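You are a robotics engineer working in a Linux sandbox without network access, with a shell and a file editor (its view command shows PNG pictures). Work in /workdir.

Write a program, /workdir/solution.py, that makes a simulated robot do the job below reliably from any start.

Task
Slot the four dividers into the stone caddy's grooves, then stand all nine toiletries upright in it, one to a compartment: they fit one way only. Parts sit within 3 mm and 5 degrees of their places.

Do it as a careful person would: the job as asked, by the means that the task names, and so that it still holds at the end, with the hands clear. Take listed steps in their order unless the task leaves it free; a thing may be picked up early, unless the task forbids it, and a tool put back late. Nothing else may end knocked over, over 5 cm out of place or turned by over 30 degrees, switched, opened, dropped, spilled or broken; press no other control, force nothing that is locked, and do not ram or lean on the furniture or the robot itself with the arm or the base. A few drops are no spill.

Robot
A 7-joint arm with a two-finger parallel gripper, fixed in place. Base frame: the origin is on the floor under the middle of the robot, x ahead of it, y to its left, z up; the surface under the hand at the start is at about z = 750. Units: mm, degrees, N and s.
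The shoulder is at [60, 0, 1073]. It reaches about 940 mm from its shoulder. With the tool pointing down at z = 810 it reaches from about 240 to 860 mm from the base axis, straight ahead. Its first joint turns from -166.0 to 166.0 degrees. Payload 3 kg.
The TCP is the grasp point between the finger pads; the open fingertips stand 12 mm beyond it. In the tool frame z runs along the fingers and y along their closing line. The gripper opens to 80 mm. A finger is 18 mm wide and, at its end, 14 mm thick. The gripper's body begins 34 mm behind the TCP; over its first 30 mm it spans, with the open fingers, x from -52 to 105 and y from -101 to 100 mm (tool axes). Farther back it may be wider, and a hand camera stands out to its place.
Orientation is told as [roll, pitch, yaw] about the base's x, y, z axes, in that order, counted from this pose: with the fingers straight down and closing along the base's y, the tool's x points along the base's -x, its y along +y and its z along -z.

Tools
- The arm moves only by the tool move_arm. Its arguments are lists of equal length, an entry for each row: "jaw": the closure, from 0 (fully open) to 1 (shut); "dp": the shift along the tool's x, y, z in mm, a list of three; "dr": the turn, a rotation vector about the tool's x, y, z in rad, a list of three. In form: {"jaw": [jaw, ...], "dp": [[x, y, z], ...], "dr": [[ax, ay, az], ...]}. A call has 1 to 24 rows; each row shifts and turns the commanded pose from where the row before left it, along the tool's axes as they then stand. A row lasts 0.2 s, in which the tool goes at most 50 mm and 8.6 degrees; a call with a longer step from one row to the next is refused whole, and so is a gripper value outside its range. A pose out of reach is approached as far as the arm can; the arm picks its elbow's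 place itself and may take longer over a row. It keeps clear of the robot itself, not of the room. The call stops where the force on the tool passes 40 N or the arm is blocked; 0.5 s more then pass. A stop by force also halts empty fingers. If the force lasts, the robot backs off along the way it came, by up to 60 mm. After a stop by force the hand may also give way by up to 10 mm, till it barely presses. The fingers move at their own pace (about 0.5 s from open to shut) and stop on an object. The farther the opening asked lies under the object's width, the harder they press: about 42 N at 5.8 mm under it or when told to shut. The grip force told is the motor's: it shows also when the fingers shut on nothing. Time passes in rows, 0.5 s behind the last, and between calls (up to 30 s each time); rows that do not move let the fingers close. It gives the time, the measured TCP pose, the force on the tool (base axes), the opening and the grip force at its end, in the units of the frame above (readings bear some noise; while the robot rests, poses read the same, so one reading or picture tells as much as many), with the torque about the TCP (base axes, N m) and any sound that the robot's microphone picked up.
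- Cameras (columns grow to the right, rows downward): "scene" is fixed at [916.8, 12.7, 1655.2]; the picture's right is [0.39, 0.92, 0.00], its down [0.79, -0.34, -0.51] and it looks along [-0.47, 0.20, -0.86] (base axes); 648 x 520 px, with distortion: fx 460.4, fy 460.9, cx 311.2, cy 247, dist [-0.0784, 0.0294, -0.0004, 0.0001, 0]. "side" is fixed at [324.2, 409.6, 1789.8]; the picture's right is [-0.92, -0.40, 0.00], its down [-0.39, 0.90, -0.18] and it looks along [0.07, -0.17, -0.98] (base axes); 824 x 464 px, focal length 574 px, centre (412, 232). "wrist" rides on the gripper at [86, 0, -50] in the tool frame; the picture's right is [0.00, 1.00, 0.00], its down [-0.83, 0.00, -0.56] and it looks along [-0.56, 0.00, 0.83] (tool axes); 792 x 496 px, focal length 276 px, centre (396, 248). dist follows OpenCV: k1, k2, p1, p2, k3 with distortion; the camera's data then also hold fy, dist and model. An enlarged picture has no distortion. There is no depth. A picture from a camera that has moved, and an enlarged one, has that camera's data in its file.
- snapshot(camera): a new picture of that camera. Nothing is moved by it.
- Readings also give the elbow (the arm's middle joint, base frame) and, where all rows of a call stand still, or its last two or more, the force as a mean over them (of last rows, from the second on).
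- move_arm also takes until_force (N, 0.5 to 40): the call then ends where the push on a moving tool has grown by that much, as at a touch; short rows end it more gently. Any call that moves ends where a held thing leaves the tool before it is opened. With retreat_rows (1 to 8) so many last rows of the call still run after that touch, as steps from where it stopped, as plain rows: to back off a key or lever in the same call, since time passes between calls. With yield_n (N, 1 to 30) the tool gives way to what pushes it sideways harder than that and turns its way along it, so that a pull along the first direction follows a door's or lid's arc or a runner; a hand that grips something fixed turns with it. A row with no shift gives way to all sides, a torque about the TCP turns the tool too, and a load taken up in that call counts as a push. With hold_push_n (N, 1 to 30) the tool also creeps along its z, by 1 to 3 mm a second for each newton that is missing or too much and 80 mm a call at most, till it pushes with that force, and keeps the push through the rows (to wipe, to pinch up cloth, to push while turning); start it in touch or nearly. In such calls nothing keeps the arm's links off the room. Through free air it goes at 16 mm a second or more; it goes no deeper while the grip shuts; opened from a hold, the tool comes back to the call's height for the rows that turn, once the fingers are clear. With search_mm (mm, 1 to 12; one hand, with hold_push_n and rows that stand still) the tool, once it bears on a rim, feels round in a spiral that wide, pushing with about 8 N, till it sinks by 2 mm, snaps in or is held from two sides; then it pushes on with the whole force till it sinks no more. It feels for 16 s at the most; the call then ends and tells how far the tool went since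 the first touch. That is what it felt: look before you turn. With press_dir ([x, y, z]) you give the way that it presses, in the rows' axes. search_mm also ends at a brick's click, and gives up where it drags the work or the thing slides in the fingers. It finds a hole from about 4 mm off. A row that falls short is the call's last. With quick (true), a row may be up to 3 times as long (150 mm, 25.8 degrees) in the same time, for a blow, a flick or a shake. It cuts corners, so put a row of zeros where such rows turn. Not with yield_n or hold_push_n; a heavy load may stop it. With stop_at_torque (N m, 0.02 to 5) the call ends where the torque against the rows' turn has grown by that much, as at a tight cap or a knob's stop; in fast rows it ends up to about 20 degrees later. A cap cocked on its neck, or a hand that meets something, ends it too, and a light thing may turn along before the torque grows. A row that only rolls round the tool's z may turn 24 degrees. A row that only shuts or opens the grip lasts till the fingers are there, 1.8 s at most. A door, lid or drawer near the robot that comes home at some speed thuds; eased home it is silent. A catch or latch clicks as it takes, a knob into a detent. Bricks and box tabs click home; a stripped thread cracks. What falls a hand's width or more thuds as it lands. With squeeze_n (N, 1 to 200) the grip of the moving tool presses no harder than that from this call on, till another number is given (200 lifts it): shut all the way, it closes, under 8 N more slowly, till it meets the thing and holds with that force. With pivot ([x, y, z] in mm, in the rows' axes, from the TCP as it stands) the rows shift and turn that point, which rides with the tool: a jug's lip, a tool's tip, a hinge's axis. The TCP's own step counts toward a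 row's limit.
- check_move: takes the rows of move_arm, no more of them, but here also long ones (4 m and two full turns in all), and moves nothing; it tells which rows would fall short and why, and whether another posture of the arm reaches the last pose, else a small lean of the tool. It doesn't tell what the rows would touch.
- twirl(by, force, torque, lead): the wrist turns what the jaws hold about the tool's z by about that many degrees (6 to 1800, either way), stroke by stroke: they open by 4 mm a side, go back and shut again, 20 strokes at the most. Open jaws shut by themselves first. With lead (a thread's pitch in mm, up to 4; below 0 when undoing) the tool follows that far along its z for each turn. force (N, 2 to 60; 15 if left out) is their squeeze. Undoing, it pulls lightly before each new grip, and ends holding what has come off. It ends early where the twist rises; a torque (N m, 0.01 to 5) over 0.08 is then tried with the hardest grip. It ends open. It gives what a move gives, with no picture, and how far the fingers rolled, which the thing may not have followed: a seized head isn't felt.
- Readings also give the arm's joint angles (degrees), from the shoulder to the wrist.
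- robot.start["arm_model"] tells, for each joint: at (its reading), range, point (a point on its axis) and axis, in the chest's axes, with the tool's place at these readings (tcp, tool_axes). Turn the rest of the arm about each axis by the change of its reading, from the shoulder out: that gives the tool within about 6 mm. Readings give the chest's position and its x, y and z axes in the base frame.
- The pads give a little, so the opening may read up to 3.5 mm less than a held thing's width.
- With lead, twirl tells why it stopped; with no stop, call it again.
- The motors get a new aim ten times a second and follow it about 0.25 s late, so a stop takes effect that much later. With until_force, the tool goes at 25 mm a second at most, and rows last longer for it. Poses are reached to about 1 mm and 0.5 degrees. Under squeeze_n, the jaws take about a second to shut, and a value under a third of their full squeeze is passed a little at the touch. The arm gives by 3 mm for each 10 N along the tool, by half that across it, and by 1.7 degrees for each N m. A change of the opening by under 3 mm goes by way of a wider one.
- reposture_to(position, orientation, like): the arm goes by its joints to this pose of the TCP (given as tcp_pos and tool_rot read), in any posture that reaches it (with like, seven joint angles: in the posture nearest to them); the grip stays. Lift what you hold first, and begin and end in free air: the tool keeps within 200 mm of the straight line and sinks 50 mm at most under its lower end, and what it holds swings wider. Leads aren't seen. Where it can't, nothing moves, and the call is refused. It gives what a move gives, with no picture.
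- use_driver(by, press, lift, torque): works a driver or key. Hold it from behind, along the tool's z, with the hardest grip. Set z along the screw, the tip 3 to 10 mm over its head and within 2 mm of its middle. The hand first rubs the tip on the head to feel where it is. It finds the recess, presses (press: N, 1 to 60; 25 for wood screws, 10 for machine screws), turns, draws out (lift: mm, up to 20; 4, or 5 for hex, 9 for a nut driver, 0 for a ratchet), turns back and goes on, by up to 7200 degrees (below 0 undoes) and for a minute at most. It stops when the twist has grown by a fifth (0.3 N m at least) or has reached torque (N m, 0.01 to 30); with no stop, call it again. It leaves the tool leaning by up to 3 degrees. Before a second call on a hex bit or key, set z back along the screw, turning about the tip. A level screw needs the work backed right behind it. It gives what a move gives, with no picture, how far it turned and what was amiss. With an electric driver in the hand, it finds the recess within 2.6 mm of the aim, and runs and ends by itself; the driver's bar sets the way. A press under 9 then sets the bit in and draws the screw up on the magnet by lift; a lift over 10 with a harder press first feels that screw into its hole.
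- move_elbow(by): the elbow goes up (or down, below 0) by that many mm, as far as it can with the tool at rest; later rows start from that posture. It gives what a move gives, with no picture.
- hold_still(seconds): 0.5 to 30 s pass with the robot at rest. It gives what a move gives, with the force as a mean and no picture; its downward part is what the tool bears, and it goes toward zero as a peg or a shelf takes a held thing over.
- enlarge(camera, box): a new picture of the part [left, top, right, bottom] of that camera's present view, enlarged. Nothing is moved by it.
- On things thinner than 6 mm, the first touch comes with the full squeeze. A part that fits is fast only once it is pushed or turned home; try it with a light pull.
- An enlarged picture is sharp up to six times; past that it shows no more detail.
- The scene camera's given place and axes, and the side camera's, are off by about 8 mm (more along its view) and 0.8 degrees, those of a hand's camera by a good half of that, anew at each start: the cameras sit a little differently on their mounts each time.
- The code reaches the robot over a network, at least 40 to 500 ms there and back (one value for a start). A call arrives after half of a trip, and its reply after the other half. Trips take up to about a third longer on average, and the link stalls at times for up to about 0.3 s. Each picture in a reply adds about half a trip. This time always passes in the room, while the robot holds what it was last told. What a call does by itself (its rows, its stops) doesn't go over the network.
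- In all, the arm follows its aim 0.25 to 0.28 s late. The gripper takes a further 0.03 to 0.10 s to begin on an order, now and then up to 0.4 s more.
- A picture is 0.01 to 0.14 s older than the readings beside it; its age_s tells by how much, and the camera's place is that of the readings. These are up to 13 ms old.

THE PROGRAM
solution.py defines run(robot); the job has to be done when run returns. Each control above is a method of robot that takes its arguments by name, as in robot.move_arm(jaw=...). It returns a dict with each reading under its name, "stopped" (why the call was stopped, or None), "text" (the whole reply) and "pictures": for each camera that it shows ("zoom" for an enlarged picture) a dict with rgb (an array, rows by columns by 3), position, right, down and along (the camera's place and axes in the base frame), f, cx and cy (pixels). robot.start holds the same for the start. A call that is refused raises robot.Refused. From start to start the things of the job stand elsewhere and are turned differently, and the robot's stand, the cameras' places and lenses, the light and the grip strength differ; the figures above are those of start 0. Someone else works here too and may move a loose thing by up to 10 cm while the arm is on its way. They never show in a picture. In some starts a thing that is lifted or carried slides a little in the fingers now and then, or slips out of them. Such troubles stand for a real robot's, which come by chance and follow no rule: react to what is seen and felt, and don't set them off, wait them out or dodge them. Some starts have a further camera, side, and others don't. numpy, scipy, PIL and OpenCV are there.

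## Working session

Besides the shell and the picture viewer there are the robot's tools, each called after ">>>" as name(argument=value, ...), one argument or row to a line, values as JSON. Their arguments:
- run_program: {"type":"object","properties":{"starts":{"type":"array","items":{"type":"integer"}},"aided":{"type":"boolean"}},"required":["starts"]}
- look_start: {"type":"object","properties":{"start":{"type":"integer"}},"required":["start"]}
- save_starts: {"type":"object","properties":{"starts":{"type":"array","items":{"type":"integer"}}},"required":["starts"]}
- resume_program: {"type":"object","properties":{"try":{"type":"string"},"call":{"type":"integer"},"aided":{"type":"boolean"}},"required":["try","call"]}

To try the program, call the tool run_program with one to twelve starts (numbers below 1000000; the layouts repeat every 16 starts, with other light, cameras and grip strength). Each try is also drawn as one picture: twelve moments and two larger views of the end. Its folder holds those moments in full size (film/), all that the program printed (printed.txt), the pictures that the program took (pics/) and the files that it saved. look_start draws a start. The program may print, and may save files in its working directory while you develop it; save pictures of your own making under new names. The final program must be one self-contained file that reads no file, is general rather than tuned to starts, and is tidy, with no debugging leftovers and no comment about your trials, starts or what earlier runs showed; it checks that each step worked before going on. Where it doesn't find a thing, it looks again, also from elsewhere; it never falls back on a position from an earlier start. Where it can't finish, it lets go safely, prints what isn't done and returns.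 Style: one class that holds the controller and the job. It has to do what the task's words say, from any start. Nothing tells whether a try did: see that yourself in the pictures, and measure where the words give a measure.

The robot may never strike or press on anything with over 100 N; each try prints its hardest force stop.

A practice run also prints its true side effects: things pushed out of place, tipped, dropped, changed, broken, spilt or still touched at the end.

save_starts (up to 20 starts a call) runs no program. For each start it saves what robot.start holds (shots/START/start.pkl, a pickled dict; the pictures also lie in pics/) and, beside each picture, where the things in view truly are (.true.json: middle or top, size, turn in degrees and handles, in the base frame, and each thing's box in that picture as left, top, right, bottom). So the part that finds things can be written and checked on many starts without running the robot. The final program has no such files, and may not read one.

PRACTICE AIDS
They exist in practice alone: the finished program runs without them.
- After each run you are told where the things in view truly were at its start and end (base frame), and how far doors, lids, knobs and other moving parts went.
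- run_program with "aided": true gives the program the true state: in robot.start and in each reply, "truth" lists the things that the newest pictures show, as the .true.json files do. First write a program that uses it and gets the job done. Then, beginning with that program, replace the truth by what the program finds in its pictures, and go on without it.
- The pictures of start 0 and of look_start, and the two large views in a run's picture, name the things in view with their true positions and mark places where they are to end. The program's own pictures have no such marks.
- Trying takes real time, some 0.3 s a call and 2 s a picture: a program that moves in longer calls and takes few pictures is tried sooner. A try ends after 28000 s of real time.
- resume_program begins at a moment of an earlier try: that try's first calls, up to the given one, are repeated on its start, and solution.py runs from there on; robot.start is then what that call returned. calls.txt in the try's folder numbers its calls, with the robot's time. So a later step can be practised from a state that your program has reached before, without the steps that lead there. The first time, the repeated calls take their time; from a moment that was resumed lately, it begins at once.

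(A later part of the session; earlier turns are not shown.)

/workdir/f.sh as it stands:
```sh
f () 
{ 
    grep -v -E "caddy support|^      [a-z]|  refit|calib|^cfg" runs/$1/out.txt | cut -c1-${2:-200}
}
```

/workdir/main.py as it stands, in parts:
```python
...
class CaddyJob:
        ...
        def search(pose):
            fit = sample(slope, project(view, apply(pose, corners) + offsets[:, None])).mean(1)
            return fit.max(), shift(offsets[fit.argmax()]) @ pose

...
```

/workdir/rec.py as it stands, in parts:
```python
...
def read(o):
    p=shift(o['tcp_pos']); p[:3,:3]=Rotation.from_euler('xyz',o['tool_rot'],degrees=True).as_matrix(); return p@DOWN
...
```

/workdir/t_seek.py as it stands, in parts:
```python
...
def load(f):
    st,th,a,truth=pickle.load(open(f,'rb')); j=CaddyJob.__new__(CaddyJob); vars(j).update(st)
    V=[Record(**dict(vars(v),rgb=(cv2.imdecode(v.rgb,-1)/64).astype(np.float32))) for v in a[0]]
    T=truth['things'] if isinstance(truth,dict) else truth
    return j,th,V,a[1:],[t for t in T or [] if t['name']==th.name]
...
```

>>> run_program(
  starts=[128,129,130,131,132,134,142,143],
  aided=true,
)

```text
start 128: the program ran to its end; ended at 1500 s after 779 calls; force stops 0; side effects: none; picture: runs/026_start128/film.png
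truly, at the start (base frame, mm): long divider middle [382.0, 227.0, 774.0], turned -45.0 degrees; short divider middle [524.0, 86.0, 774.0], turned 135.0 degrees; long divider middle [554.0, 115.0, 774.0], turned 135.0 degrees; short divider middle [412.0, 257.0, 774.0], turned -45.0 degrees; cold cream jar middle [797.0, 97.0, 784.0], turned -45.0 degrees; lip balm middle [268.0, 333.0, 791.0], turned -24.0 degrees; soap carton middle [337.0, 346.0, 794.0], turned 79.0 degrees; cotton bud box middle [661.0, 132.0, 799.0], turned 130.0 degrees; nail polish middle [722.0, 41.0, 799.0], turned 134.0 degrees; scent bottle middle [382.0, 439.0, 804.0], turned 110.0 degrees; rose water bottle middle [772.0, 173.0, 810.0], turned -22.0 degrees; talc tin middle [495.0, 410.0, 816.0], turned -40.0 degrees; hair oil bottle middle [297.0, 516.0, 810.0], turned 166.0 degrees; right wardrobe door middle [108.0, 802.0, 1231.0], turned to 0.0 degrees (shut 0.0, open 86.0)
truly, at the end (base frame, mm): long divider middle [544.0, 248.0, 784.0], turned -45.0 degrees; short divider middle [597.0, 246.0, 784.0], turned 45.0 degrees; long divider middle [576.0, 279.0, 784.0], turned -45.0 degrees; short divider middle [552.0, 291.0, 784.0], turned 45.0 degrees; cold cream jar middle [601.0, 295.0, 794.0], turned -29.0 degrees; lip balm middle [574.0, 196.0, 801.0], turned -60.0 degrees; soap carton middle [637.0, 259.0, 804.0], turned 135.0 degrees; cotton bud box middle [560.0, 335.0, 809.0], turned 135.0 degrees; nail polish middle [601.0, 224.0, 809.0], turned 138.0 degrees; scent bottle middle [497.0, 272.0, 814.0], turned 136.0 degrees; rose water bottle middle [538.0, 232.0, 820.0], turned -45.0 degrees; talc tin middle [565.0, 258.0, 826.0], turned -45.0 degrees; hair oil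 bottle middle [524.0, 300.0, 829.0], turned 168.0 degrees; stone caddy middle [569.0, 273.0, 779.0], turned -45.0 degrees; black work board middle [534.0, 237.0, 760.0], turned -45.0 degrees; kettle lid middle [773.0, 558.0, 925.0], turned 32.0 degrees
truly, parts that move: right wardrobe door turns from 0 (shut) to 86 (open) degrees: 0 at the start, 0 to 0 on the way, 0 at the end; cutlery drawer slides from 0 (shut) to 310 (open) mm: 0 at the start, 0 to 0 on the way, 0 at the end; sundries drawer slides from 0 (shut) to 310 (open) mm: 0 at the start, 0 to 0 on the way, 0 at the end
Setback: the cotton bud box isn't clear to take where it was seen.
   INJECTED SLIP at row 0 w 0.2
Setback: the cotton bud box slipped out of the fingers.
   INJECTED SLIP at row 4 w 0.0
Setback: the rose water bottle slipped out of the fingers.
   INJECTED SLIP at row 17 w 0.0
Setback: the hair oil bottle slipped out of the fingers.
Done: four dividers and nine toiletries are in the caddy.
calls 779 pics 136 sim 1499.3 real 1408 cpu 84

start 129: the program ran to its end; ended at 158 s after 62 calls; force stops 0; side effects: none; picture: runs/026_start129/film.png
truly, at the start (base frame, mm): long divider middle [453.0, 227.0, 774.0], turned -45.0 degrees; short divider middle [595.0, 86.0, 774.0], turned 135.0 degrees; long divider middle [624.0, 115.0, 774.0], turned 135.0 degrees; short divider middle [483.0, 257.0, 774.0], turned -45.0 degrees; cold cream jar middle [807.0, -83.0, 775.0], turned -14.0 degrees; lip balm middle [332.0, 350.0, 791.0], turned 133.0 degrees; soap carton middle [403.0, 535.0, 785.0], turned 116.0 degrees; cotton bud box middle [768.0, 96.0, 799.0], turned 168.0 degrees; nail polish middle [673.0, 124.0, 799.0], turned -3.0 degrees; scent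 bottle middle [511.0, 363.0, 804.0], turned -14.0 degrees; rose water bottle middle [818.0, 324.0, 762.0], turned -26.0 degrees; talc tin middle [725.0, 175.0, 816.0], turned -39.0 degrees; hair oil bottle middle [447.0, 393.0, 819.0], turned 164.0 degrees; black work board middle [605.0, 237.0, 760.0], turned -45.0 degrees; stone caddy middle [640.0, 272.0, 779.0], turned -45.0 degrees
truly, at the end (base frame, mm): long divider middle [521.0, 245.0, 774.0], turned -45.0 degrees; short divider middle [595.0, 86.0, 774.0], turned 135.0 degrees; long divider middle [624.0, 115.0, 774.0], turned 135.0 degrees; short divider middle [483.0, 257.0, 774.0], turned -45.0 degrees; cold cream jar middle [807.0, -83.0, 775.0], turned -14.0 degrees; lip balm middle [332.0, 350.0, 791.0], turned 133.0 degrees; soap carton middle [403.0, 535.0, 785.0], turned 116.0 degrees; cotton bud box middle [768.0, 96.0, 799.0], turned 168.0 degrees; nail polish middle [673.0, 124.0, 799.0], turned -3.0 degrees; scent bottle middle [511.0, 363.0, 804.0], turned -14.0 degrees; rose water bottle middle [818.0, 324.0, 762.0], turned -26.0 degrees; talc tin middle [725.0, 175.0, 816.0], turned -39.0 degrees; hair oil bottle middle [447.0, 393.0, 819.0], turned 164.0 degrees; black work board middle [605.0, 237.0, 760.0], turned -45.0 degrees; stone caddy middle [640.0, 272.0, 779.0], turned -45.0 degrees
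   INJECTED SLIP at row 4 w 0.1
Setback: the long divider slipped out of the fingers.
Not in the caddy: long divider, long divider, short divider, short divider, cold cream jar, lip balm, soap car
calls 62 pics 24 sim 157.1 real 247 cpu 77

start 130: the program ran to its end; ended at 2768 s after 1566 calls; force stops 0; side effects: none; picture: runs/026_start130/film.png
truly, at the start (base frame, mm): long divider middle [210.0, 531.0, 774.0], turned 0.0 degrees; short divider middle [410.0, 531.0, 774.0], turned 180.0 degrees; long divider middle [410.0, 573.0, 774.0], turned -180.0 degrees; short divider middle [210.0, 573.0, 774.0], turned 0.0 degrees; cold cream jar middle [563.0, 528.0, 784.0], turned 64.0 degrees; lip balm middle [101.0, 582.0, 791.0], turned -79.0 degrees; soap carton middle [444.0, 650.0, 794.0], turned -148.0 degrees; cotton bud box middle [552.0, 715.0, 799.0], turned -158.0 degrees; nail polish middle [532.0, 612.0, 799.0], turned -126.0 degrees; scent bottle middle [75.0, 680.0, 804.0], turned 131.0 degrees; rose water bottle middle [202.0, 823.0, 801.0], turned -16.0 degrees; talc tin middle [151.0, 700.0, 816.0], turned 132.0 degrees; hair oil bottle middle [86.0, 509.0, 819.0], turned -153.0 degrees
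truly, at the end (base frame, mm): long divider middle [310.0, 673.0, 784.0], turned 0.0 degrees; short divider middle [-96.0, 650.0, 765.0], turned -88.0 degrees; long divider middle [310.0, 718.0, 784.0], turned 0.0 degrees; short divider middle [210.0, 573.0, 774.0], turned 0.0 degrees; cold cream jar middle [563.0, 528.0, 784.0], turned 65.0 degrees; lip balm middle [101.0, 582.0, 791.0], turned -79.0 degrees; soap carton middle [-24.0, 588.0, 785.0], turned -180.0 degrees; cotton bud box middle [552.0, 715.0, 799.0], turned -158.0 degrees; nail polish middle [532.0, 613.0, 799.0], turned -123.0 degrees; scent bottle middle [75.0, 680.0, 804.0], turned 131.0 degrees; rose water bottle middle [202.0, 823.0, 801.0], turned -16.0 degrees; talc tin middle [151.0, 700.0, 816.0], turned 132.0 degrees; hair oil bottle middle [5.0, 800.0, 810.0], turned -125.0 degrees; stone caddy middle [310.0, 708.0, 779.0], turned 0.0 degrees; black work board middle [310.0, 645.0, 760.0], turned 0.0 degrees; kettle lid middle [253.0, 1041.0, 925.0], turned 77.0 degrees
truly, parts that move: cutlery drawer slides from 0 (shut) to 310 (open) mm: 0 at the start, 0 to 0 on the way, 0 at the end; right wardrobe door turns from 0 (shut) to 86 (open) degrees: 0 at the start, 0 to 0 on the way, 0 at the end
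into its place.
Setback: the short divider doesn't go into its place.
Setback: the short divider doesn't go into its place.
Setback: the short divider doesn't go into its place.
Setback: the short divider doesn't go into its place.
Setback: the short divider doesn't go into its place.
Setback: the short divider slipped out of the fingers.
Not in the caddy: short divider, short divider, cold cream jar, lip balm, soap carton, cotton bud box, nail po
calls 1566 pics 268 sim 2768.0 real 2712 cpu 267

start 131: the program ran to its end; ended at 1735 s after 951 calls; force stops 0; side effects: none; picture: runs/026_start131/film.png
truly, at the start (base frame, mm): long divider middle [418.0, 263.0, 774.0], turned -45.0 degrees; short divider middle [559.0, 121.0, 774.0], turned 135.0 degrees; long divider middle [589.0, 151.0, 774.0], turned 135.0 degrees; short divider middle [447.0, 292.0, 774.0], turned -45.0 degrees; cold cream jar middle [703.0, 195.0, 784.0], turned 180.0 degrees; lip balm middle [456.0, 408.0, 791.0], turned 3.0 degrees; soap carton middle [445.0, 490.0, 794.0], turned -107.0 degrees; cotton bud box middle [823.0, 50.0, 790.0], turned 93.0 degrees; nail polish middle [786.0, 154.0, 799.0], turned 166.0 degrees; scent bottle middle [286.0, 453.0, 795.0], turned -130.0 degrees; rose water bottle middle [777.0, 256.0, 810.0], turned 28.0 degrees; talc tin middle [320.0, 545.0, 807.0], turned -15.0 degrees; hair oil bottle middle [386.0, 578.0, 810.0], turned -43.0 degrees; right wardrobe door middle [144.0, 837.0, 1231.0], turned to 0.0 degrees (shut 0.0, open 86.0)
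truly, at the end (base frame, mm): long divider middle [580.0, 283.0, 784.0], turned -45.0 degrees; short divider middle [632.0, 280.0, 784.0], turned 45.0 degrees; long divider middle [611.0, 314.0, 784.0], turned -45.0 degrees; short divider middle [587.0, 325.0, 784.0], turned 45.0 degrees; cold cream jar middle [637.0, 330.0, 794.0], turned -118.0 degrees; lip balm middle [556.0, 210.0, 771.0], turned 78.0 degrees; soap carton middle [672.0, 294.0, 804.0], turned -45.0 degrees; cotton bud box middle [597.0, 370.0, 809.0], turned 135.0 degrees; nail polish middle [636.0, 258.0, 809.0], turned 135.0 degrees; scent bottle middle [532.0, 308.0, 814.0], turned 135.0 degrees; rose water bottle middle [573.0, 266.0, 820.0], turned -44.0 degrees; talc tin middle [599.0, 294.0, 826.0], turned -44.0 degrees; hair oil bottle middle [560.0, 335.0, 829.0], turned -10.0 degrees; stone caddy middle [605.0, 308.0, 779.0], turned -45.0 degrees; black work board middle [569.0, 272.0, 760.0], turned -45.0 degrees; kettle lid middle [809.0, 593.0, 925.0], turned 32.0 degrees
truly, parts that move: right wardrobe door turns from 0 (shut) to 86 (open) degrees: 0 at the start, 0 to 0 on the way, 0 at the end; cutlery drawer slides from 0 (shut) to 310 (open) mm: 0 at the start, 0 to 0 on the way, 0 at the end; sundries drawer slides from 0 (shut) to 310 (open) mm: 0 at the start, 0 to 0 on the way, 0 at the end
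.0
Setback: the cold cream jar slipped out of the fingers.
   INJECTED SLIP at row 10 w 0.0
Setback: the lip balm slipped out of the fingers.
   INJECTED SLIP at row 2 w 0.2
Setback: the soap carton slipped out of the fingers.
Setback: the rose water bottle slipped out of the fingers.
Setback: the talc tin slipped out of the fingers.
   INJECTED SLIP at row 17 w 0.0
Setback: the hair oil bottle slipped out of the fingers.
Not in the caddy: lip balm
calls 951 pics 197 sim 1734.5 real 1615 cpu 228

start 132: the program ran to its end; ended at 1518 s after 844 calls; force stops 0; side effects: none; picture: runs/026_start132/film.png
truly, at the start (base frame, mm): long divider middle [489.0, 192.0, 774.0], turned -45.0 degrees; short divider middle [630.0, 50.0, 774.0], turned 135.0 degrees; long divider middle [660.0, 80.0, 774.0], turned 135.0 degrees; short divider middle [518.0, 222.0, 774.0], turned -45.0 degrees; cold cream jar middle [753.0, 103.0, 784.0], turned -45.0 degrees; lip balm middle [579.0, 390.0, 791.0], turned 116.0 degrees; soap carton middle [379.0, 289.0, 794.0], turned 133.0 degrees; cotton bud box middle [817.0, 156.0, 799.0], turned 56.0 degrees; nail polish middle [858.0, -60.0, 790.0], turned -23.0 degrees; scent bottle middle [458.0, 515.0, 795.0], turned 145.0 degrees; rose water bottle middle [764.0, 381.0, 801.0], turned 137.0 degrees; talc tin middle [432.0, 403.0, 816.0], turned -110.0 degrees; hair oil bottle middle [508.0, 434.0, 819.0], turned -4.0 degrees; black work board middle [640.0, 202.0, 760.0], turned -45.0 degrees; stone caddy middle [675.0, 237.0, 779.0], turned -45.0 degrees
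truly, at the end (base frame, mm): long divider middle [651.0, 213.0, 784.0], turned -45.0 degrees; short divider middle [658.0, 255.0, 784.0], turned 45.0 degrees; long divider middle [682.0, 244.0, 784.0], turned -45.0 degrees; short divider middle [703.0, 210.0, 784.0], turned 45.0 degrees; cold cream jar middle [707.0, 259.0, 794.0], turned -26.0 degrees; lip balm middle [682.0, 161.0, 801.0], turned 79.0 degrees; soap carton middle [743.0, 224.0, 804.0], turned 135.0 degrees; cotton bud box middle [666.0, 299.0, 809.0], turned 135.0 degrees; nail polish middle [706.0, 190.0, 809.0], turned -45.0 degrees; scent bottle middle [603.0, 238.0, 814.0], turned 135.0 degrees; rose water bottle middle [645.0, 196.0, 820.0], turned 135.0 degrees; talc tin middle [672.0, 223.0, 826.0], turned 135.0 degrees; hair oil bottle middle [630.0, 263.0, 829.0], turned -20.0 degrees; stone caddy middle [675.0, 237.0, 779.0], turned -45.0 degrees; black work board middle [640.0, 202.0, 760.0], turned -45.0 degrees; kettle lid middle [879.0, 523.0, 925.0], turned 32.0 degrees
truly, parts that move: cutlery drawer slides from 0 (shut) to 310 (open) mm: 0 at the start, 0 to 0 on the way, 0 at the end
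   INJECTED SLIP at row 1 w 0.0
Setback: the cold cream jar slipped out of the fingers.
   INJECTED SLIP at row 16 w 0.0
Setback: the soap carton slipped out of the fingers.
   INJECTED SLIP at row 11 w 0.1
Setback: the rose water bottle slipped out of the fingers.
   INJECTED SLIP at row 0 w 0.0
Setback: the talc tin slipped out of the fingers.
Done: four dividers and nine toiletries are in the caddy.
calls 844 pics 150 sim 1517.7 real 1376 cpu 98

start 134: the program ran to its end; ended at 2931 s after 1419 calls; force stops 0; side effects: none; picture: runs/026_start134/film.png
truly, at the start (base frame, mm): long divider middle [418.0, 192.0, 774.0], turned -45.0 degrees; short divider middle [559.0, 50.0, 774.0], turned 135.0 degrees; long divider middle [589.0, 80.0, 774.0], turned 135.0 degrees; short divider middle [448.0, 221.0, 774.0], turned -45.0 degrees; cold cream jar middle [791.0, 103.0, 784.0], turned -69.0 degrees; lip balm middle [332.0, 288.0, 791.0], turned 151.0 degrees; soap carton middle [477.0, 363.0, 794.0], turned -30.0 degrees; cotton bud box middle [794.0, -73.0, 790.0], turned -13.0 degrees; nail polish middle [678.0, -78.0, 799.0], turned 104.0 degrees; scent bottle middle [254.0, 376.0, 771.0], turned 146.0 degrees; rose water bottle middle [771.0, 283.0, 801.0], turned -174.0 degrees; talc tin middle [382.0, 363.0, 816.0], turned -151.0 degrees; hair oil bottle middle [380.0, 521.0, 810.0], turned 81.0 degrees; black work board middle [569.0, 202.0, 760.0], turned -45.0 degrees; stone caddy middle [605.0, 237.0, 779.0], turned -45.0 degrees
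truly, at the end (base frame, mm): long divider middle [580.0, 212.0, 784.0], turned -45.0 degrees; short divider middle [632.0, 209.0, 784.0], turned 45.0 degrees; long divider middle [611.0, 243.0, 784.0], turned -45.0 degrees; short divider middle [587.0, 255.0, 784.0], turned 45.0 degrees; cold cream jar middle [636.0, 258.0, 794.0], turned -50.0 degrees; lip balm middle [609.0, 161.0, 801.0], turned 119.0 degrees; soap carton middle [672.0, 223.0, 804.0], turned -45.0 degrees; cotton bud box middle [597.0, 299.0, 809.0], turned -45.0 degrees; nail polish middle [635.0, 187.0, 809.0], turned 135.0 degrees; scent bottle middle [534.0, 237.0, 814.0], turned -45.0 degrees; rose water bottle middle [573.0, 195.0, 820.0], turned -45.0 degrees; talc tin middle [600.0, 223.0, 826.0], turned 135.0 degrees; hair oil bottle middle [559.0, 263.0, 829.0], turned 42.0 degrees; stone caddy middle [605.0, 237.0, 779.0], turned -45.0 degrees; black work board middle [569.0, 201.0, 760.0], turned -45.0 degrees; kettle lid middle [809.0, 522.0, 925.0], turned 32.0 degrees
truly, parts that move: sundries drawer slides from 0 (shut) to 310 (open) mm: 0 at the start, 0 to 0 on the way, 0 at the end
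here (None).
Setback: the arm didn't get there (None).
Setback: the arm didn't get there (None).
   INJECTED SLIP at row 5 w 0.2
Setback: the rose water bottle slipped out of the fingers.
Setback: the rose water bottle doesn't go into its place.
Setback: the rose water bottle doesn't go into its place.
   INJECTED SLIP at row 13 w 0.3
Setback: the hair oil bottle slipped out of the fingers.
Done: four dividers and nine toiletries are in the caddy.
calls 1419 pics 308 sim 2930.3 real 2459 cpu 217

start 142: the program ran to its end; ended at 4501 s after 2653 calls; force stops 0; side effects: cd long1 is still touched; picture: runs/026_start142/film.png
truly, at the start (base frame, mm): long divider middle [524.0, 227.0, 774.0], turned -45.0 degrees; short divider middle [665.0, 86.0, 774.0], turned 135.0 degrees; long divider middle [695.0, 115.0, 774.0], turned 135.0 degrees; short divider middle [554.0, 257.0, 774.0], turned -45.0 degrees; cold cream jar middle [754.0, -19.0, 784.0], turned -63.0 degrees; lip balm middle [436.0, 500.0, 782.0], turned 76.0 degrees; soap carton middle [480.0, 553.0, 785.0], turned 46.0 degrees; cotton bud box middle [868.0, 165.0, 799.0], turned -178.0 degrees; nail polish middle [962.0, -12.0, 790.0], turned -115.0 degrees; scent bottle middle [336.0, 404.0, 795.0], turned -125.0 degrees; rose water bottle middle [772.0, 402.0, 801.0], turned 111.0 degrees; talc tin middle [636.0, 410.0, 816.0], turned -40.0 degrees; hair oil bottle middle [571.0, 352.0, 819.0], turned 62.0 degrees; right wardrobe door middle [250.0, 802.0, 1231.0], turned to 0.0 degrees (shut 0.0, open 86.0)
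truly, at the end (base frame, mm): long divider middle [513.0, 380.0, 919.0], turned 45.0 degrees; short divider middle [668.0, 83.0, 774.0], turned 135.0 degrees; long divider middle [552.0, 208.0, 761.0], turned 48.0 degrees; short divider middle [475.0, 413.0, 774.0], turned -135.0 degrees; cold cream jar middle [757.0, -21.0, 784.0], turned -64.0 degrees; lip balm middle [436.0, 500.0, 782.0], turned 76.0 degrees; soap carton middle [480.0, 553.0, 785.0], turned 46.0 degrees; cotton bud box middle [871.0, 163.0, 799.0], turned -178.0 degrees; nail polish middle [962.0, -12.0, 790.0], turned -115.0 degrees; scent bottle middle [336.0, 404.0, 795.0], turned -125.0 degrees; rose water bottle middle [772.0, 402.0, 801.0], turned 111.0 degrees; talc tin middle [640.0, 408.0, 816.0], turned -40.0 degrees; hair oil bottle middle [586.0, 493.0, 819.0], turned 78.0 degrees; black work board middle [679.0, 235.0, 760.0], turned -45.0 degrees; stone caddy middle [721.0, 269.0, 779.0], turned -46.0 degrees; face cloth middle [659.0, 719.0, 764.0], its own corners [[596.0, 590.0, 773.0], [533.0, 656.0, 773.0], [719.0, 841.0, 770.0], [782.0, 773.0, 767.0]], 36% lying open
truly, parts that move: right wardrobe door turns from 0 (shut) to 86 (open) degrees: 0 at the start, 0 to 0 on the way, 0 at the end
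g divider doesn't go into its place.
Setback: the long divider doesn't go into its place.
Setback: the long divider doesn't go into its place.
Setback: the long divider doesn't go into its place.
Setback: the long divider doesn't go into its place.
Setback: the long divider doesn't go into its place.
Setback: the long divider doesn't go into its place.
Traceback (most recent call last):
Traceback (most recent call last):
SystemExit: dev time limit
calls 2653 pics 322 sim 4501.4 real 5120 cpu 240

start 143: the program ran to its end; ended at 1758 s after 1008 calls; force stops 0; side effects: none; picture: runs/026_start143/film.png
truly, at the start (base frame, mm): long divider middle [524.0, 298.0, 774.0], turned -45.0 degrees; short divider middle [665.0, 156.0, 774.0], turned 135.0 degrees; long divider middle [695.0, 186.0, 774.0], turned 135.0 degrees; short divider middle [554.0, 327.0, 774.0], turned -45.0 degrees; cold cream jar middle [777.0, 87.0, 784.0], turned 53.0 degrees; lip balm middle [422.0, 498.0, 782.0], turned 11.0 degrees; soap carton middle [573.0, 417.0, 794.0], turned 35.0 degrees; cotton bud box middle [890.0, 185.0, 799.0], turned 164.0 degrees; nail polish middle [841.0, 134.0, 799.0], turned -63.0 degrees; scent bottle middle [457.0, 590.0, 795.0], turned 36.0 degrees; rose water bottle middle [646.0, 496.0, 810.0], turned 26.0 degrees; talc tin middle [453.0, 411.0, 816.0], turned 166.0 degrees; hair oil bottle middle [485.0, 638.0, 769.0], turned 34.0 degrees
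truly, at the end (base frame, mm): long divider middle [717.0, 349.0, 784.0], turned -45.0 degrees; short divider middle [738.0, 315.0, 784.0], turned 45.0 degrees; long divider middle [686.0, 318.0, 784.0], turned -45.0 degrees; short divider middle [693.0, 360.0, 784.0], turned 45.0 degrees; cold cream jar middle [743.0, 364.0, 794.0], turned 70.0 degrees; lip balm middle [715.0, 266.0, 801.0], turned -26.0 degrees; soap carton middle [778.0, 329.0, 804.0], turned -45.0 degrees; cotton bud box middle [702.0, 405.0, 809.0], turned 135.0 degrees; nail polish middle [742.0, 292.0, 809.0], turned -45.0 degrees; scent bottle middle [639.0, 342.0, 814.0], turned -46.0 degrees; rose water bottle middle [680.0, 302.0, 820.0], turned -45.0 degrees; talc tin middle [707.0, 328.0, 826.0], turned 134.0 degrees; hair oil bottle middle [667.0, 370.0, 829.0], turned -77.0 degrees; stone caddy middle [711.0, 343.0, 779.0], turned -45.0 degrees; black work board middle [675.0, 307.0, 760.0], turned -45.0 degrees; kettle lid middle [915.0, 628.0, 925.0], turned 32.0 degrees
truly, parts that move: cutlery drawer slides from 0 (shut) to 310 (open) mm: 0 at the start, 0 to 0 on the way, 0 at the end; right wardrobe door turns from 0 (shut) to 86 (open) degrees: 0 at the start, 0 to 0 on the way, 0 at the end
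t divider slipped out of the fingers.
   INJECTED SLIP at row 5 w 0.2
Setback: the cold cream jar slipped out of the fingers.
   INJECTED SLIP at row 11 w 0.0
Setback: the scent bottle slipped out of the fingers.
   INJECTED SLIP at row 5 w 0.3
Setback: the rose water bottle slipped out of the fingers.
   INJECTED SLIP at row 12 w 0.3
Setback: the hair oil bottle slipped out of the fingers.
Done: four dividers and nine toiletries are in the caddy.
calls 1008 pics 190 sim 1757.5 real 1652 cpu 141
```

```bash
cd /workdir; . ./f.sh; grep -E "BAD|bad" /tmp/flat_d.txt /tmp/flat_t.txt | cut -c1-170; wc -l /tmp/flat_?.txt; echo; f 026_start129 230 | tail -12; echo; f 026_start131 230 | grep -E "lip" | tail -8
```

```text
/tmp/flat_d.txt:0 BAD short [-145  220   -7] t90/90 y180 NOWAY [-145  220   -7] t90/90 y180 7s
/tmp/flat_d.txt:1 BAD long  [300 120  -7] t90/90 y120 NOWAY [300 120  -7] t90/90 y120 4s
/tmp/flat_d.txt:2 BAD long  [100 195  -7] t90/90 y180 NOWAY [100 195  -7] t90/90 y180 19s
/tmp/flat_d.txt:4 BAD short [165 195  -7] t90/90 y0 NOWAY [165 195  -7] t90/90 y0 9s
/tmp/flat_d.txt:5 BAD long  [-80 200  -7] t90/90 y180 NOWAY [-80 200  -7] t90/90 y180 15s
/tmp/flat_d.txt:5 BAD short [-145  220   -7] t90/90 y180 NOWAY [-145  220   -7] t90/90 y180 20s
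/tmp/flat_d.txt:6 BAD short [-220  110   -7] t90/90 y0 DRAG [-39. -22.   0.] NOWAY [-252   92    0] t62/90 y-0 56s
/tmp/flat_d.txt:7 BAD long  [255 150  -7] t90/90 y-150 NOWAY [255 150  -7] t90/90 y-150 4s
/tmp/flat_d.txt:7 BAD short [180 165  -7] t90/90 y-60 NOWAY [180 165  -7] t90/90 y-60 5s
/tmp/flat_d.txt:8 BAD long  [-270  110   -7] t90/90 y180 DRAG [-39. -23.   0.] NOWAY [-302   92    0] t117/90 y180 35s
/tmp/flat_d.txt:9 BAD long  [160 190  -7] t90/90 y-30 NOWAY [160 190  -7] t90/90 y-30 5s
/tmp/flat_d.txt:9 BAD short [225 185  -7] t90/90 y0 NOWAY [225 185  -7] t90/90 y0 5s
/tmp/flat_d.txt:10 BAD long  [100 190  -7] t90/90 y150 NOWAY [100 190  -7] t90/90 y150 7s
/tmp/flat_d.txt:10 BAD short [205 190  -7] t90/90 y-150 NOWAY [205 190  -7] t90/90 y-150 9s
/tmp/flat_d.txt:11 BAD long  [135 195  -7] t90/90 y180 NOWAY [135 195  -7] t90/90 y180 13s
/tmp/flat_d.txt:13 BAD long  [-100  200   -7] t90/90 y180 NOWAY [-100  200   -7] t90/90 y180 7s
/tmp/flat_d.txt:13 BAD short [125 190  -7] t90/90 y-30 NOWAY [125 190  -7] t90/90 y-30 5s
/tmp/flat_d.txt:14 BAD long  [235 180  -7] t90/90 y150 NOWAY [235 180  -7] t90/90 y150 10s
/tmp/flat_d.txt:15 BAD long  [150 200  -7] t90/90 y0 NOWAY [150 200  -7] t90/90 y0 5s
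/tmp/flat_d.txt:bad 19
/tmp/flat_t.txt:2 BAD cotto [315  55  17] t90/90 y0 NOWAY [315  55  17] t90/90 y0 43s
/tmp/flat_t.txt:10 BAD cold  [325 160  16] t90/0 y75 NOWAY [325 160  16] t90/0 y75 12s
/tmp/flat_t.txt:10 BAD cotto [350 -85  17] t90/90 y-150 NOWAY [350 -85  17] t90/90 y-150 28s
/tmp/flat_t.txt:10 BAD nail  [225 140   6] t90/0 y-165 NOWAY [225 140   6] t90/0 y-165 14s
/tmp/flat_t.txt:10 BAD rose  [-190  180    4] t90/90 y30 NOWAY [-190  180    4] t90/90 y30 11s
/tmp/flat_t.txt:13 BAD cold  [395  15  16] t90/90 y180 NOWAY [395  15  16] t90/90 y180 17s
/tmp/flat_t.txt:14 BAD nail  [380 -25  10] t90/90 y180 NOWAY [380 -25  10] t90/90 y180 16s
/tmp/flat_t.txt:bad 7
   33 /tmp/flat_d.txt
  145 /tmp/flat_t.txt
  178 total

#28 p14 t76 survey F:hair=0.92 F:talc=0.86 F:rose=0.58 F:scen=0.76 F:nail=0.89 F:cott=0.94 F:soap=0.93 F:lip =0.80 F:cold=0.82
#28 p14 t76 MOVE long divider to [ 0.  9. 10.] up 1.0 cost 2.7 tilt 1/0 w 4/16 tcp [ 0.  0. 26.] cpu 0
#41 p17 t102   grip 0.78 d [ 0.9 -0.  -0.1] [ 0.  -0.1  0. ] w 3.5 F [-0.4 -0.3 -0.1]  -0.2 ERR [ 0.9  0.1 -0.8] ttilt 1
   INJECTED SLIP at row 4 w 0.1
Setback: the long divider slipped out of the fingers.
#62 p24 t157   closely long divider True guess [ -65.3 -101.3   15.2] tilt 172.5 yaw -0.3 ERR [ 1.4  2.3 -0.7] ttilt 0 -> [ -65.3 -103.5   -0.3] tilt 0.0 yaw -0.3 ERR [-0.1  0.8 -1.2] ttilt 0 True
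#62 p24 t157   seek long divider [ -65.3 -103.5   -0.3] tilt 0.0 yaw -0.3 ERR [-0.1  0.8 -1.2] ttilt 0 cpu 12
#62 p24 t157 survey long=0.51 shor=0.69 shor=0.63 cold=0.81 lip =0.80 soap=0.86 cott=0.92 nail=0.91 scen=0.77 rose=0.61 talc=0.84 hair=0.91
Not in the caddy: long divider, long divider, short divider, short divider, cold cream jar, lip balm, soap carton, cotton bud box, nail polish, scent bottle, rose water bottle, talc tin, hair oil bottle
calls 62 pics 24 sim 157.1 real 247 cpu 77

#737 p146 t1322 survey lip =0.78 talc=0.76 hair=0.73 F:rose=0.77
Setback: the talc tin slipped out of the fingers.
#769 p156 t1383 survey lip =0.82 hair=0.63 F:talc=0.79
Setback: the hair oil bottle slipped out of the fingers.
#848 p173 t1521 survey lip =0.79 F:hair=0.78
#933 p189 t1670 DRAG lip balm [  35.3 -103.4   12.3] tilt 90.0 yaw 122.4 ERR [-0.1  0.1 -0.6] ttilt 90 None cpu 8
#942 p193 t1702 DRAG lip balm [  35.3 -103.4   12.3] tilt 90.0 yaw 122.4 ERR [-0.1  0.1 -0.6] ttilt 90 None cpu 9
Not in the caddy: lip balm
```

```bash
cd /workdir; . ./f.sh; f 026_start142 190 | grep -v "survey\|  grip" | sed -n 1,48p
```

```text
#30 p15 t67 MOVE long divider to [  0. -35.  10.] up 1.0 cost 5.9 tilt 1/0 w 4/16 tcp [ 7.  0. 26.] cpu 0
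#46 p19 t96   hold True 0.91 0.92  -0.2 ERR [-0.2  0.2 -0.9] ttilt 0
#69 p19 t131   lower True steps 21 off [-0.1  0.1  0. ] F [-0.2 -0.3  2.6] maxlat 1.0 maxT 0.06  
#73 p20 t137 MOVE long divider to [ 0.  9. 10.] up 1.0 cost 7.5 tilt 10/10 w 4/16 tcp [ 7. -0. 26.] cpu 0
   INJECTED SLIP at row 15 w 0.0
Setback: the long divider slipped out of the fingers.
#108 p30 t206   closely long divider True guess [ 15.5 -20.5  38.2] tilt 77.4 yaw 58.4 ERR [ 1.  -0.2  0.1] ttilt 100 -> [ 14.8 -20.7  37.8] tilt 100.6 yaw 58.4 ERR [ 0.3  0.2 -0.3] ttilt 10
#108 p30 t206   seek long divider [ 14.8 -20.7  37.8] tilt 100.6 yaw 58.4 ERR [ 0.3  0.2 -0.3] ttilt 100 cpu 4
#108 p30 t206 MOVE long divider to [ 35.  -76.4  77.1] up 0.0 cost 215.6 tilt 38/28 w 30/50 tcp [-56.  -11.7  15. ] cpu 10
#127 p36 t253   hold False 0.18 0.18 0.18 0.25  -90.8 ERR [ 2.3 -1.  -0.8] ttilt 94
#150 p36 t290   lower True steps 21 off [-0.8  0.6 -0.3] F [-0.4  2.1  6.8] maxlat 2.2 maxT 0.18  
#162 p41 t311   closely long divider True guess [ 50.  -76.4  77.1] tilt 90.0 yaw -90.0 ERR [  2.5 -26.1  15. ] ttilt 78 -> [ 30.  -60.   61.6] tilt 76.2 yaw -67.0 ERR [ 0.1 -0.3 -0.5] ttilt
#162 p41 t311 MOVE long divider to [-255.  -55.    0.] up 1.0 cost 172.0 tilt 49/23 w 4/40 tcp [-35.   0.  26.] cpu 7
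Setback: the fingers didn't close on the long divider.
#193 p50 t387   closely long divider True guess [-37.9 -96.9   4.6] tilt 101.6 yaw -178.8 ERR [ 0.1 -0.1  1.5] ttilt 90 -> [-37.8 -96.7   2. ] tilt 90.0 yaw 1.2 ERR [ 0.3  0.1 -1.1] ttilt 90
#193 p50 t387   seek long divider [-37.8 -96.7   2. ] tilt 90.0 yaw 1.2 ERR [ 0.3  0.1 -1.1] ttilt 90 cpu 10
#193 p50 t387 MOVE short divider to [-270.  -70.    0.] up 1.0 cost 55.0 tilt 0/0 w 4/16 tcp [35. -0. 30.] cpu 12
#211 p56 t428   hold True 0.64 0.65 0.79 0.77  -89.9 ERR [-0.4 -0.4 -1.4] ttilt 180
#220 p56 t448   lower True steps 7 off [-0.2 -0.2 -0.1] F [0.1 0.  2.4] maxlat 0.6 maxT 0.06  
#224 p57 t454 MOVE hair oil bottle to [-250.   65.    0.] up 1.0 cost 34.9 tilt 0/0 w 20/32 tcp [ -0.   0. 113.] cpu 13
#242 p63 t490   hold True 0.83 0.76 0.84 0.83  59.6 ERR [-1.   0.2 -1.5] ttilt 0
#251 p63 t510   lower True steps 7 off [ 0.6 -0.6 -0. ] F [0.3 0.9 3. ] maxlat 0.9 maxT 0.15  
#255 p64 t515 MOVE long divider to [-65.  -76.4  77.1] up 0.0 cost 430.8 tilt 49/36 w 30/42 tcp [-75.5 -12.2  15. ] cpu 14
#274 p68 t567   hold True 0.92 0.67  -90.6 ERR [ 1.7  1.9 -0.8] ttilt 91
#297 p68 t602   lower True steps 21 off [-0.3  1.3 -0.2] F [0.5 0.5 6.5] maxlat 0.7 maxT 0.09  
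#309 p73 t625   closely long divider True guess [-50.  -76.4  77.1] tilt 90.0 yaw -90.0 ERR [-10.9 -12.   16. ] ttilt 90 -> [-50.6 -60.1  60.8] tilt 90.4 yaw -90.3 ERR [ 0.3 -0.1 -0.3] ttilt
#309 p73 t625 MOVE long divider to [-125.  -70.    0.] up 1.0 cost 78.6 tilt 38/53 w 4/40 tcp [-56.   0.  30.] cpu 8
Setback: the fingers didn't close on the long divider.
Setback: the arm didn't get there (None).
#340 p82 t701   closely long divider True guess [  1.7 -25.9  24.6] tilt 160.2 yaw 178.3 ERR [ 6.4  1.8 -1.5] ttilt 0 -> [  7.2 -30.   24.2] tilt 173.6 yaw -0.3 ERR [ 7.3 -5.  -1.9] ttilt 0 
#340 p82 t701   seek long divider [  7.2 -30.   24.2] tilt 173.6 yaw -0.3 ERR [ 7.3 -5.  -1.9] ttilt 0 cpu 12
#349 p86 t722   closely long divider True guess [  7.2 -30.   24.2] tilt 173.6 yaw -0.3 ERR [ 7.3 -5.  -1.9] ttilt 0 -> [  6.4 -32.   24.9] tilt 180.0 yaw -0.5 ERR [ 5.3 -5.8 -1.2] ttilt 0 F
#349 p86 t722 MOVE long divider to [ 15.  -76.4  77.1] up -0.0 cost 242.9 tilt 38/52 w 4/16 tcp [35. -0.  4.] cpu 23
#369 p92 t785   hold True 0.75 0.75 0.79 0.81  90.2 ERR [ 0.4 -0.   6.1] ttilt 90
#397 p92 t830   lower True steps 26 off [ 8.2 -0.4  0.8] F [-0.2 -0.4  4.4] maxlat 1.0 maxT 0.12 HOPS [((8.3), [-0.2, -0.3, 3.5], [-0.06, 0.05, -0.01]), ((8.2), [-0.2, -0.4, 6.8], [-0.03, 0.
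#410 p97 t856   closely long divider True guess [  0.  -76.4  77.1] tilt 90.0 yaw 90.0 ERR [-7.7 -6.5  1. ] ttilt 90 -> [  0.8 -66.6  75.5] tilt 90.0 yaw 89.6 ERR [-0.1 -0.2 -0.6] ttilt 90 T
#410 p97 t856 MOVE long divider to [-100.  -95.    0.] up 1.0 cost 57.2 tilt 47/45 w 4/16 tcp [35. -0. 26.] cpu 3
#426 p101 t889   hold True 0.92 0.89  -180.0 ERR [ 0.4 -0.2 -0.2] ttilt 0
   #428 STOP stopped in row 17: touch F [-0.5, -0.2, -0.1] w 3.5
#428 p101 t898   lower False
#430 p102 t901   hold True 0.78 0.65  180.0 ERR [-0.6  0.3 -5.8] ttilt 8
#436 p102 t915   lower True steps 4 off [ 0.3 -0.4  8.1] F [-1.1 -1.1 13.7] maxlat 1.9 maxT 0.32  
#449 p107 t943   closely long divider True guess [-100.  -95.    0.] tilt 0.0 yaw 180.0 ERR [-0.3  3.4 -4.1] ttilt 43 -> [-97.5 -96.9  18.4] tilt 42.7 yaw 172.9 ERR [ 0.1  0.2 -0.7] ttilt 43
#449 p107 t943 MOVE long divider to [-215.  -70.    0.] up 1.0 cost 52.5 tilt 0/6 w 4/40 tcp [14.  0. 26.] cpu 4
#467 p113 t976   hold True 0.64 0.41 0.73 0.83 SLID [ 0.8  0.2 -0.5] [ 0.  -6.9  0.2]  90.1 ERR [-0.2 -0.1 -1.5] ttilt 7
#469 p114 t980   hold True 0.82 0.82  89.7 ERR [ 0.   0.1 -2. ] ttilt 0
#480 p114 t999   lower True steps 9 off [ 0.9  0.5 -0.8] F [-1.1 -0.2  8.3] maxlat 1.9 maxT 0.06  
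#484 p115 t1006 MOVE long divider to [ 0.  9. 10.] up 1.0 cost 4.0 tilt 10/10 w 4/16 tcp [ 7. -0. 26.] cpu 0
```

```bash
cd /workdir; . ./f.sh; f 026_start142 210 | grep -v "survey\|  grip" | sed -n 49,64p; echo ....; f 026_start130 200 | grep -v "survey\|  grip" | sed -n '7,36p'
```

```text
#500 p119 t1033   hold True 0.93 0.93  -0.2 ERR [ 0.1  0.7 -1.7] ttilt 0
#545 p119 t1103   lower False steps 43 off [-6.3 -1.9 29.7] F [ 0.  -0.   0.7] maxlat 2.7 maxT 0.17 HOPS [((29.8), [-0.8, -0.4, 4.7], [0.03, 0.03, 0.03]), ((30.0), [-0.9, 0.2, 4.7], [0.03, 0.04, 0.0]), ((29.7),
#548 p120 t1107   hold True 0.91 0.93  -0.1 ERR [ 0.2  0.4 -2. ] ttilt 0
#592 p120 t1173   lower False steps 42 off [-7.2 -2.6 29.6] F [-0.  -0.3  0.1] maxlat 3.5 maxT 0.23 HOPS [((29.8), [0.1, 1.2, 4.0], [-0.01, -0.06, 0.02]), ((29.9), [1.0, -0.5, 4.0], [-0.01, -0.08, 0.06]), ((29.
Setback: the long divider doesn't go into its place.
#594 p121 t1175   hold True 0.91 0.93  -0.1 ERR [-0.5  0.3 -2.1] ttilt 0
#597 p122 t1182   hold True 0.95 0.95  89.7 ERR [ 0.1 -0.2 -1.8] ttilt 1
#606 p122 t1200   lower True steps 7 off [-0.2  0.2  0.1] F [-0.1 -0.2  1.6] maxlat 0.5 maxT 0.14  
#616 p126 t1216 MOVE long divider to [ 0.  9. 10.] up 1.0 cost 4.0 tilt 10/10 w 4/16 tcp [ 7.  0. 26.] cpu 0
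#632 p130 t1247   hold True 0.89 0.90  0.1 ERR [-0.1  0.3 -0.7] ttilt 0
#676 p130 t1316   lower False steps 42 off [-6.1 -2.4 29.2] F [ 0.5 -0.3  1.7] maxlat 2.3 maxT 0.09 HOPS [((30.1), [0.0, -0.2, 2.9], [0.05, 0.03, -0.01]), ((30.0), [0.6, 1.2, 4.0], [0.02, -0.02, 0.01]), ((29.8)
#679 p131 t1320   hold True 0.92 0.94  0.1 ERR [ 0.4 -0.1 -1.4] ttilt 0
#721 p131 t1382   lower False steps 40 off [-5.   2.  29.3] F [ 0.5 -0.1  0.1] maxlat 3.9 maxT 0.28 HOPS [((29.8), [-0.9, 0.4, 2.9], [-0.13, -0.1, 0.01]), ((29.9), [-0.4, 1.1, 5.8], [-0.11, -0.09, -0.05]), ((29
Setback: the long divider doesn't go into its place.
#723 p132 t1385   hold True 0.92 0.92  0.1 ERR [ 0.   0.7 -0.9] ttilt 1
#726 p133 t1391   hold True 0.94 0.95  90.0 ERR [ 0.1  0.4 -1.5] ttilt 0
....
#79 p28 t167   hold True 0.75 0.63  90.1 ERR [ 0.   1.2 -2.2] ttilt 88
#87 p28 t185   lower True steps 6 off [ 0.9  1.9 -0.3] F [-0.1 -0.6  5. ] maxlat 0.6 maxT 0.06  
#91 p29 t192 MOVE hair oil bottle to [-265.  -60.    0.] up 1.0 cost 34.6 tilt 0/0 w 20/32 tcp [  0.   0. 113.] cpu 8
#109 p35 t221   hold True 0.73 0.69 0.72 0.70  29.8 ERR [ 0.2 -0.9 -0.6] ttilt 0
#118 p35 t239   lower True steps 7 off [-0.  -0.   0.2] F [-0.2 -0.9  4.9] maxlat 1.0 maxT 0.09  
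#122 p36 t244 MOVE long divider to [385. -95.  -7.] up 0.0 cost 710.5 tilt 30/30 w 30/42 tcp [-56.   12.4  15. ] cpu 9
#142 p40 t297   hold True 0.91 0.91  90.1 ERR [-0.6  0.7 -1.7] ttilt 90
#152 p40 t317   lower True steps 8 off [-0.3  0.1  0.5] F [ 0.4 -0.2  4.4] maxlat 0.5 maxT 0.04  
#156 p41 t323 MOVE long divider to [-35.  -76.4  77.1] up -0.0 cost 632.2 tilt 49/35 w 30/42 tcp [-75.5  12.2  15. ] cpu 16
#175 p47 t372   hold True 0.42 0.42 0.52 0.95 SLID [ 0.9 -0.1  0.6] [-0.3 -4.4  0.2]  -101.8 ERR [ 0.1  0.1 -1.4] ttilt 90
#177 p48 t385   hold True 0.92 0.92  -90.3 ERR [-0.3  0.7 -0.2] ttilt 90
#199 p48 t419   lower True steps 20 off [-0.4 -0.8 -0.4] F [-0.5  0.2  4. ] maxlat 0.5 maxT 0.11  
#211 p53 t441   closely long divider False guess [ 50.  -76.4  77.1] tilt 90.0 yaw -90.0 ERR [ -7.8 -30.5  33.9] ttilt 90 -> None True
#225 p60 t478   closely long divider True guess [ 52.9 -45.6  32.9] tilt 147.3 yaw 77.7 ERR [ -5.    0.3 -10.3] ttilt 90 -> [ 52.1 -45.2  32.1] tilt 149.9 yaw 77.5 ERR [ -5.8   0.7 -11.1] ttilt 90 Fal
#225 p60 t478   seek long divider [ 52.1 -45.2  32.1] tilt 149.9 yaw 77.5 ERR [ -5.8   0.7 -11.1] ttilt 90 cpu 11
#234 p64 t498   closely long divider True guess [ 52.1 -45.2  32.1] tilt 149.9 yaw 77.5 ERR [ -5.8   0.7 -11.1] ttilt 90 -> [ 52.  -45.3  32.4] tilt 150.2 yaw 77.4 ERR [ -5.9   0.6 -10.8] ttilt 90 Fal
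#234 p64 t498 MOVE long divider to [-35.  -76.4  77.1] up -0.0 cost 648.2 tilt 38/52 w 4/32 tcp [-56.   0.   4.] cpu 21
#240 p66 t535   NOT THERE None
Setback: the long divider isn't clear to take where it was seen.
#258 p73 t568   closely long divider True guess [ 51.7 -45.7  32. ] tilt 150.5 yaw 77.5 ERR [ -6.1   0.2 -11.2] ttilt 90 -> [ 57.8 -46.5  42. ] tilt 90.2 yaw -102.5 ERR [-0.1 -0.6 -1.2] ttilt 90 True
#258 p73 t568   seek long divider [ 57.8 -46.5  42. ] tilt 90.2 yaw -102.5 ERR [-0.1 -0.6 -1.2] ttilt 90 cpu 3
#258 p73 t568 MOVE long divider to [415. -90.  -7.] up 0.0 cost 176.2 tilt 38/38 w 30/42 tcp [75.5 12.5 15. ] cpu 3
Setback: the arm didn't get there (None).
#275 p77 t607   hold True 0.86 0.86  -10.0 ERR [-0.1 -0.4 -0.9] ttilt 90
Setback: the arm didn't get there (None).
   #280 STOP stopped in row 18: touch F [-0.6, 0.5, -0.1] w 28.9
#292 p82 t651   closely long divider True guess [ 256.  -146.8    9.9] tilt 90.0 yaw -10.6 ERR [  4.3 -29.7  -4.3] ttilt 38 -> [ 251.4 -117.3   12.9] tilt 37.2 yaw -8.4 ERR [-0.4 -0.2 -1.3] ttilt 38 T
#298 p85 t664 MOVE long divider to [-350.  -75.   -9.] up 1.0 cost 166.7 tilt 10/10 w 4/40 tcp [75.5 -0.  26. ] cpu 7
#317 p91 t707   hold True 0.50 0.31 0.80 0.85 SLID [-0.1  0.1  0.8] [0.  0.1 0. ]  -90.0 ERR [ -0.4  -0.8 -14. ] ttilt 13
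#325 p91 t728   lower True steps 5 off [-0.  -0.3  3.7] F [ 0.6 -2.6  6. ] maxlat 2.6 maxT 0.03  
```

```bash
cd /workdir; python3 - <<'E'
import pickle,cv2,numpy as np
def L(r):
    R=[]
    with open('runs/%s/rec.pkl'%r,'rb') as f:
        while True:
            try:R.append(pickle.load(f))
            except Exception:break
    return R
def P(R,a,b): return [cv2.resize(cv2.imdecode(list(R[n][2]['pictures'].values())[0]['rgb'],1)[...,::-1],(600,376)) for n in range(a,b+1) if R[n][2].get('pictures')]
a=P(L('026_start129'),54,62); R=L('026_start131'); 
import re
t=open('runs/026_start131/out.txt').read(); n=int(re.search(r'#(\d+) p\d+ t\d+   closely lip',t).group(1)); b=P(R,n-8,n)
R=L('026_start142'); c=P(R,331,349); d=P(R,484,500)
cv2.imwrite('v/m.png',np.vstack([np.hstack([a[-3],b[-3]]),np.hstack([c[-3],d[-1]])]))
E
```

```text
(no output)
```

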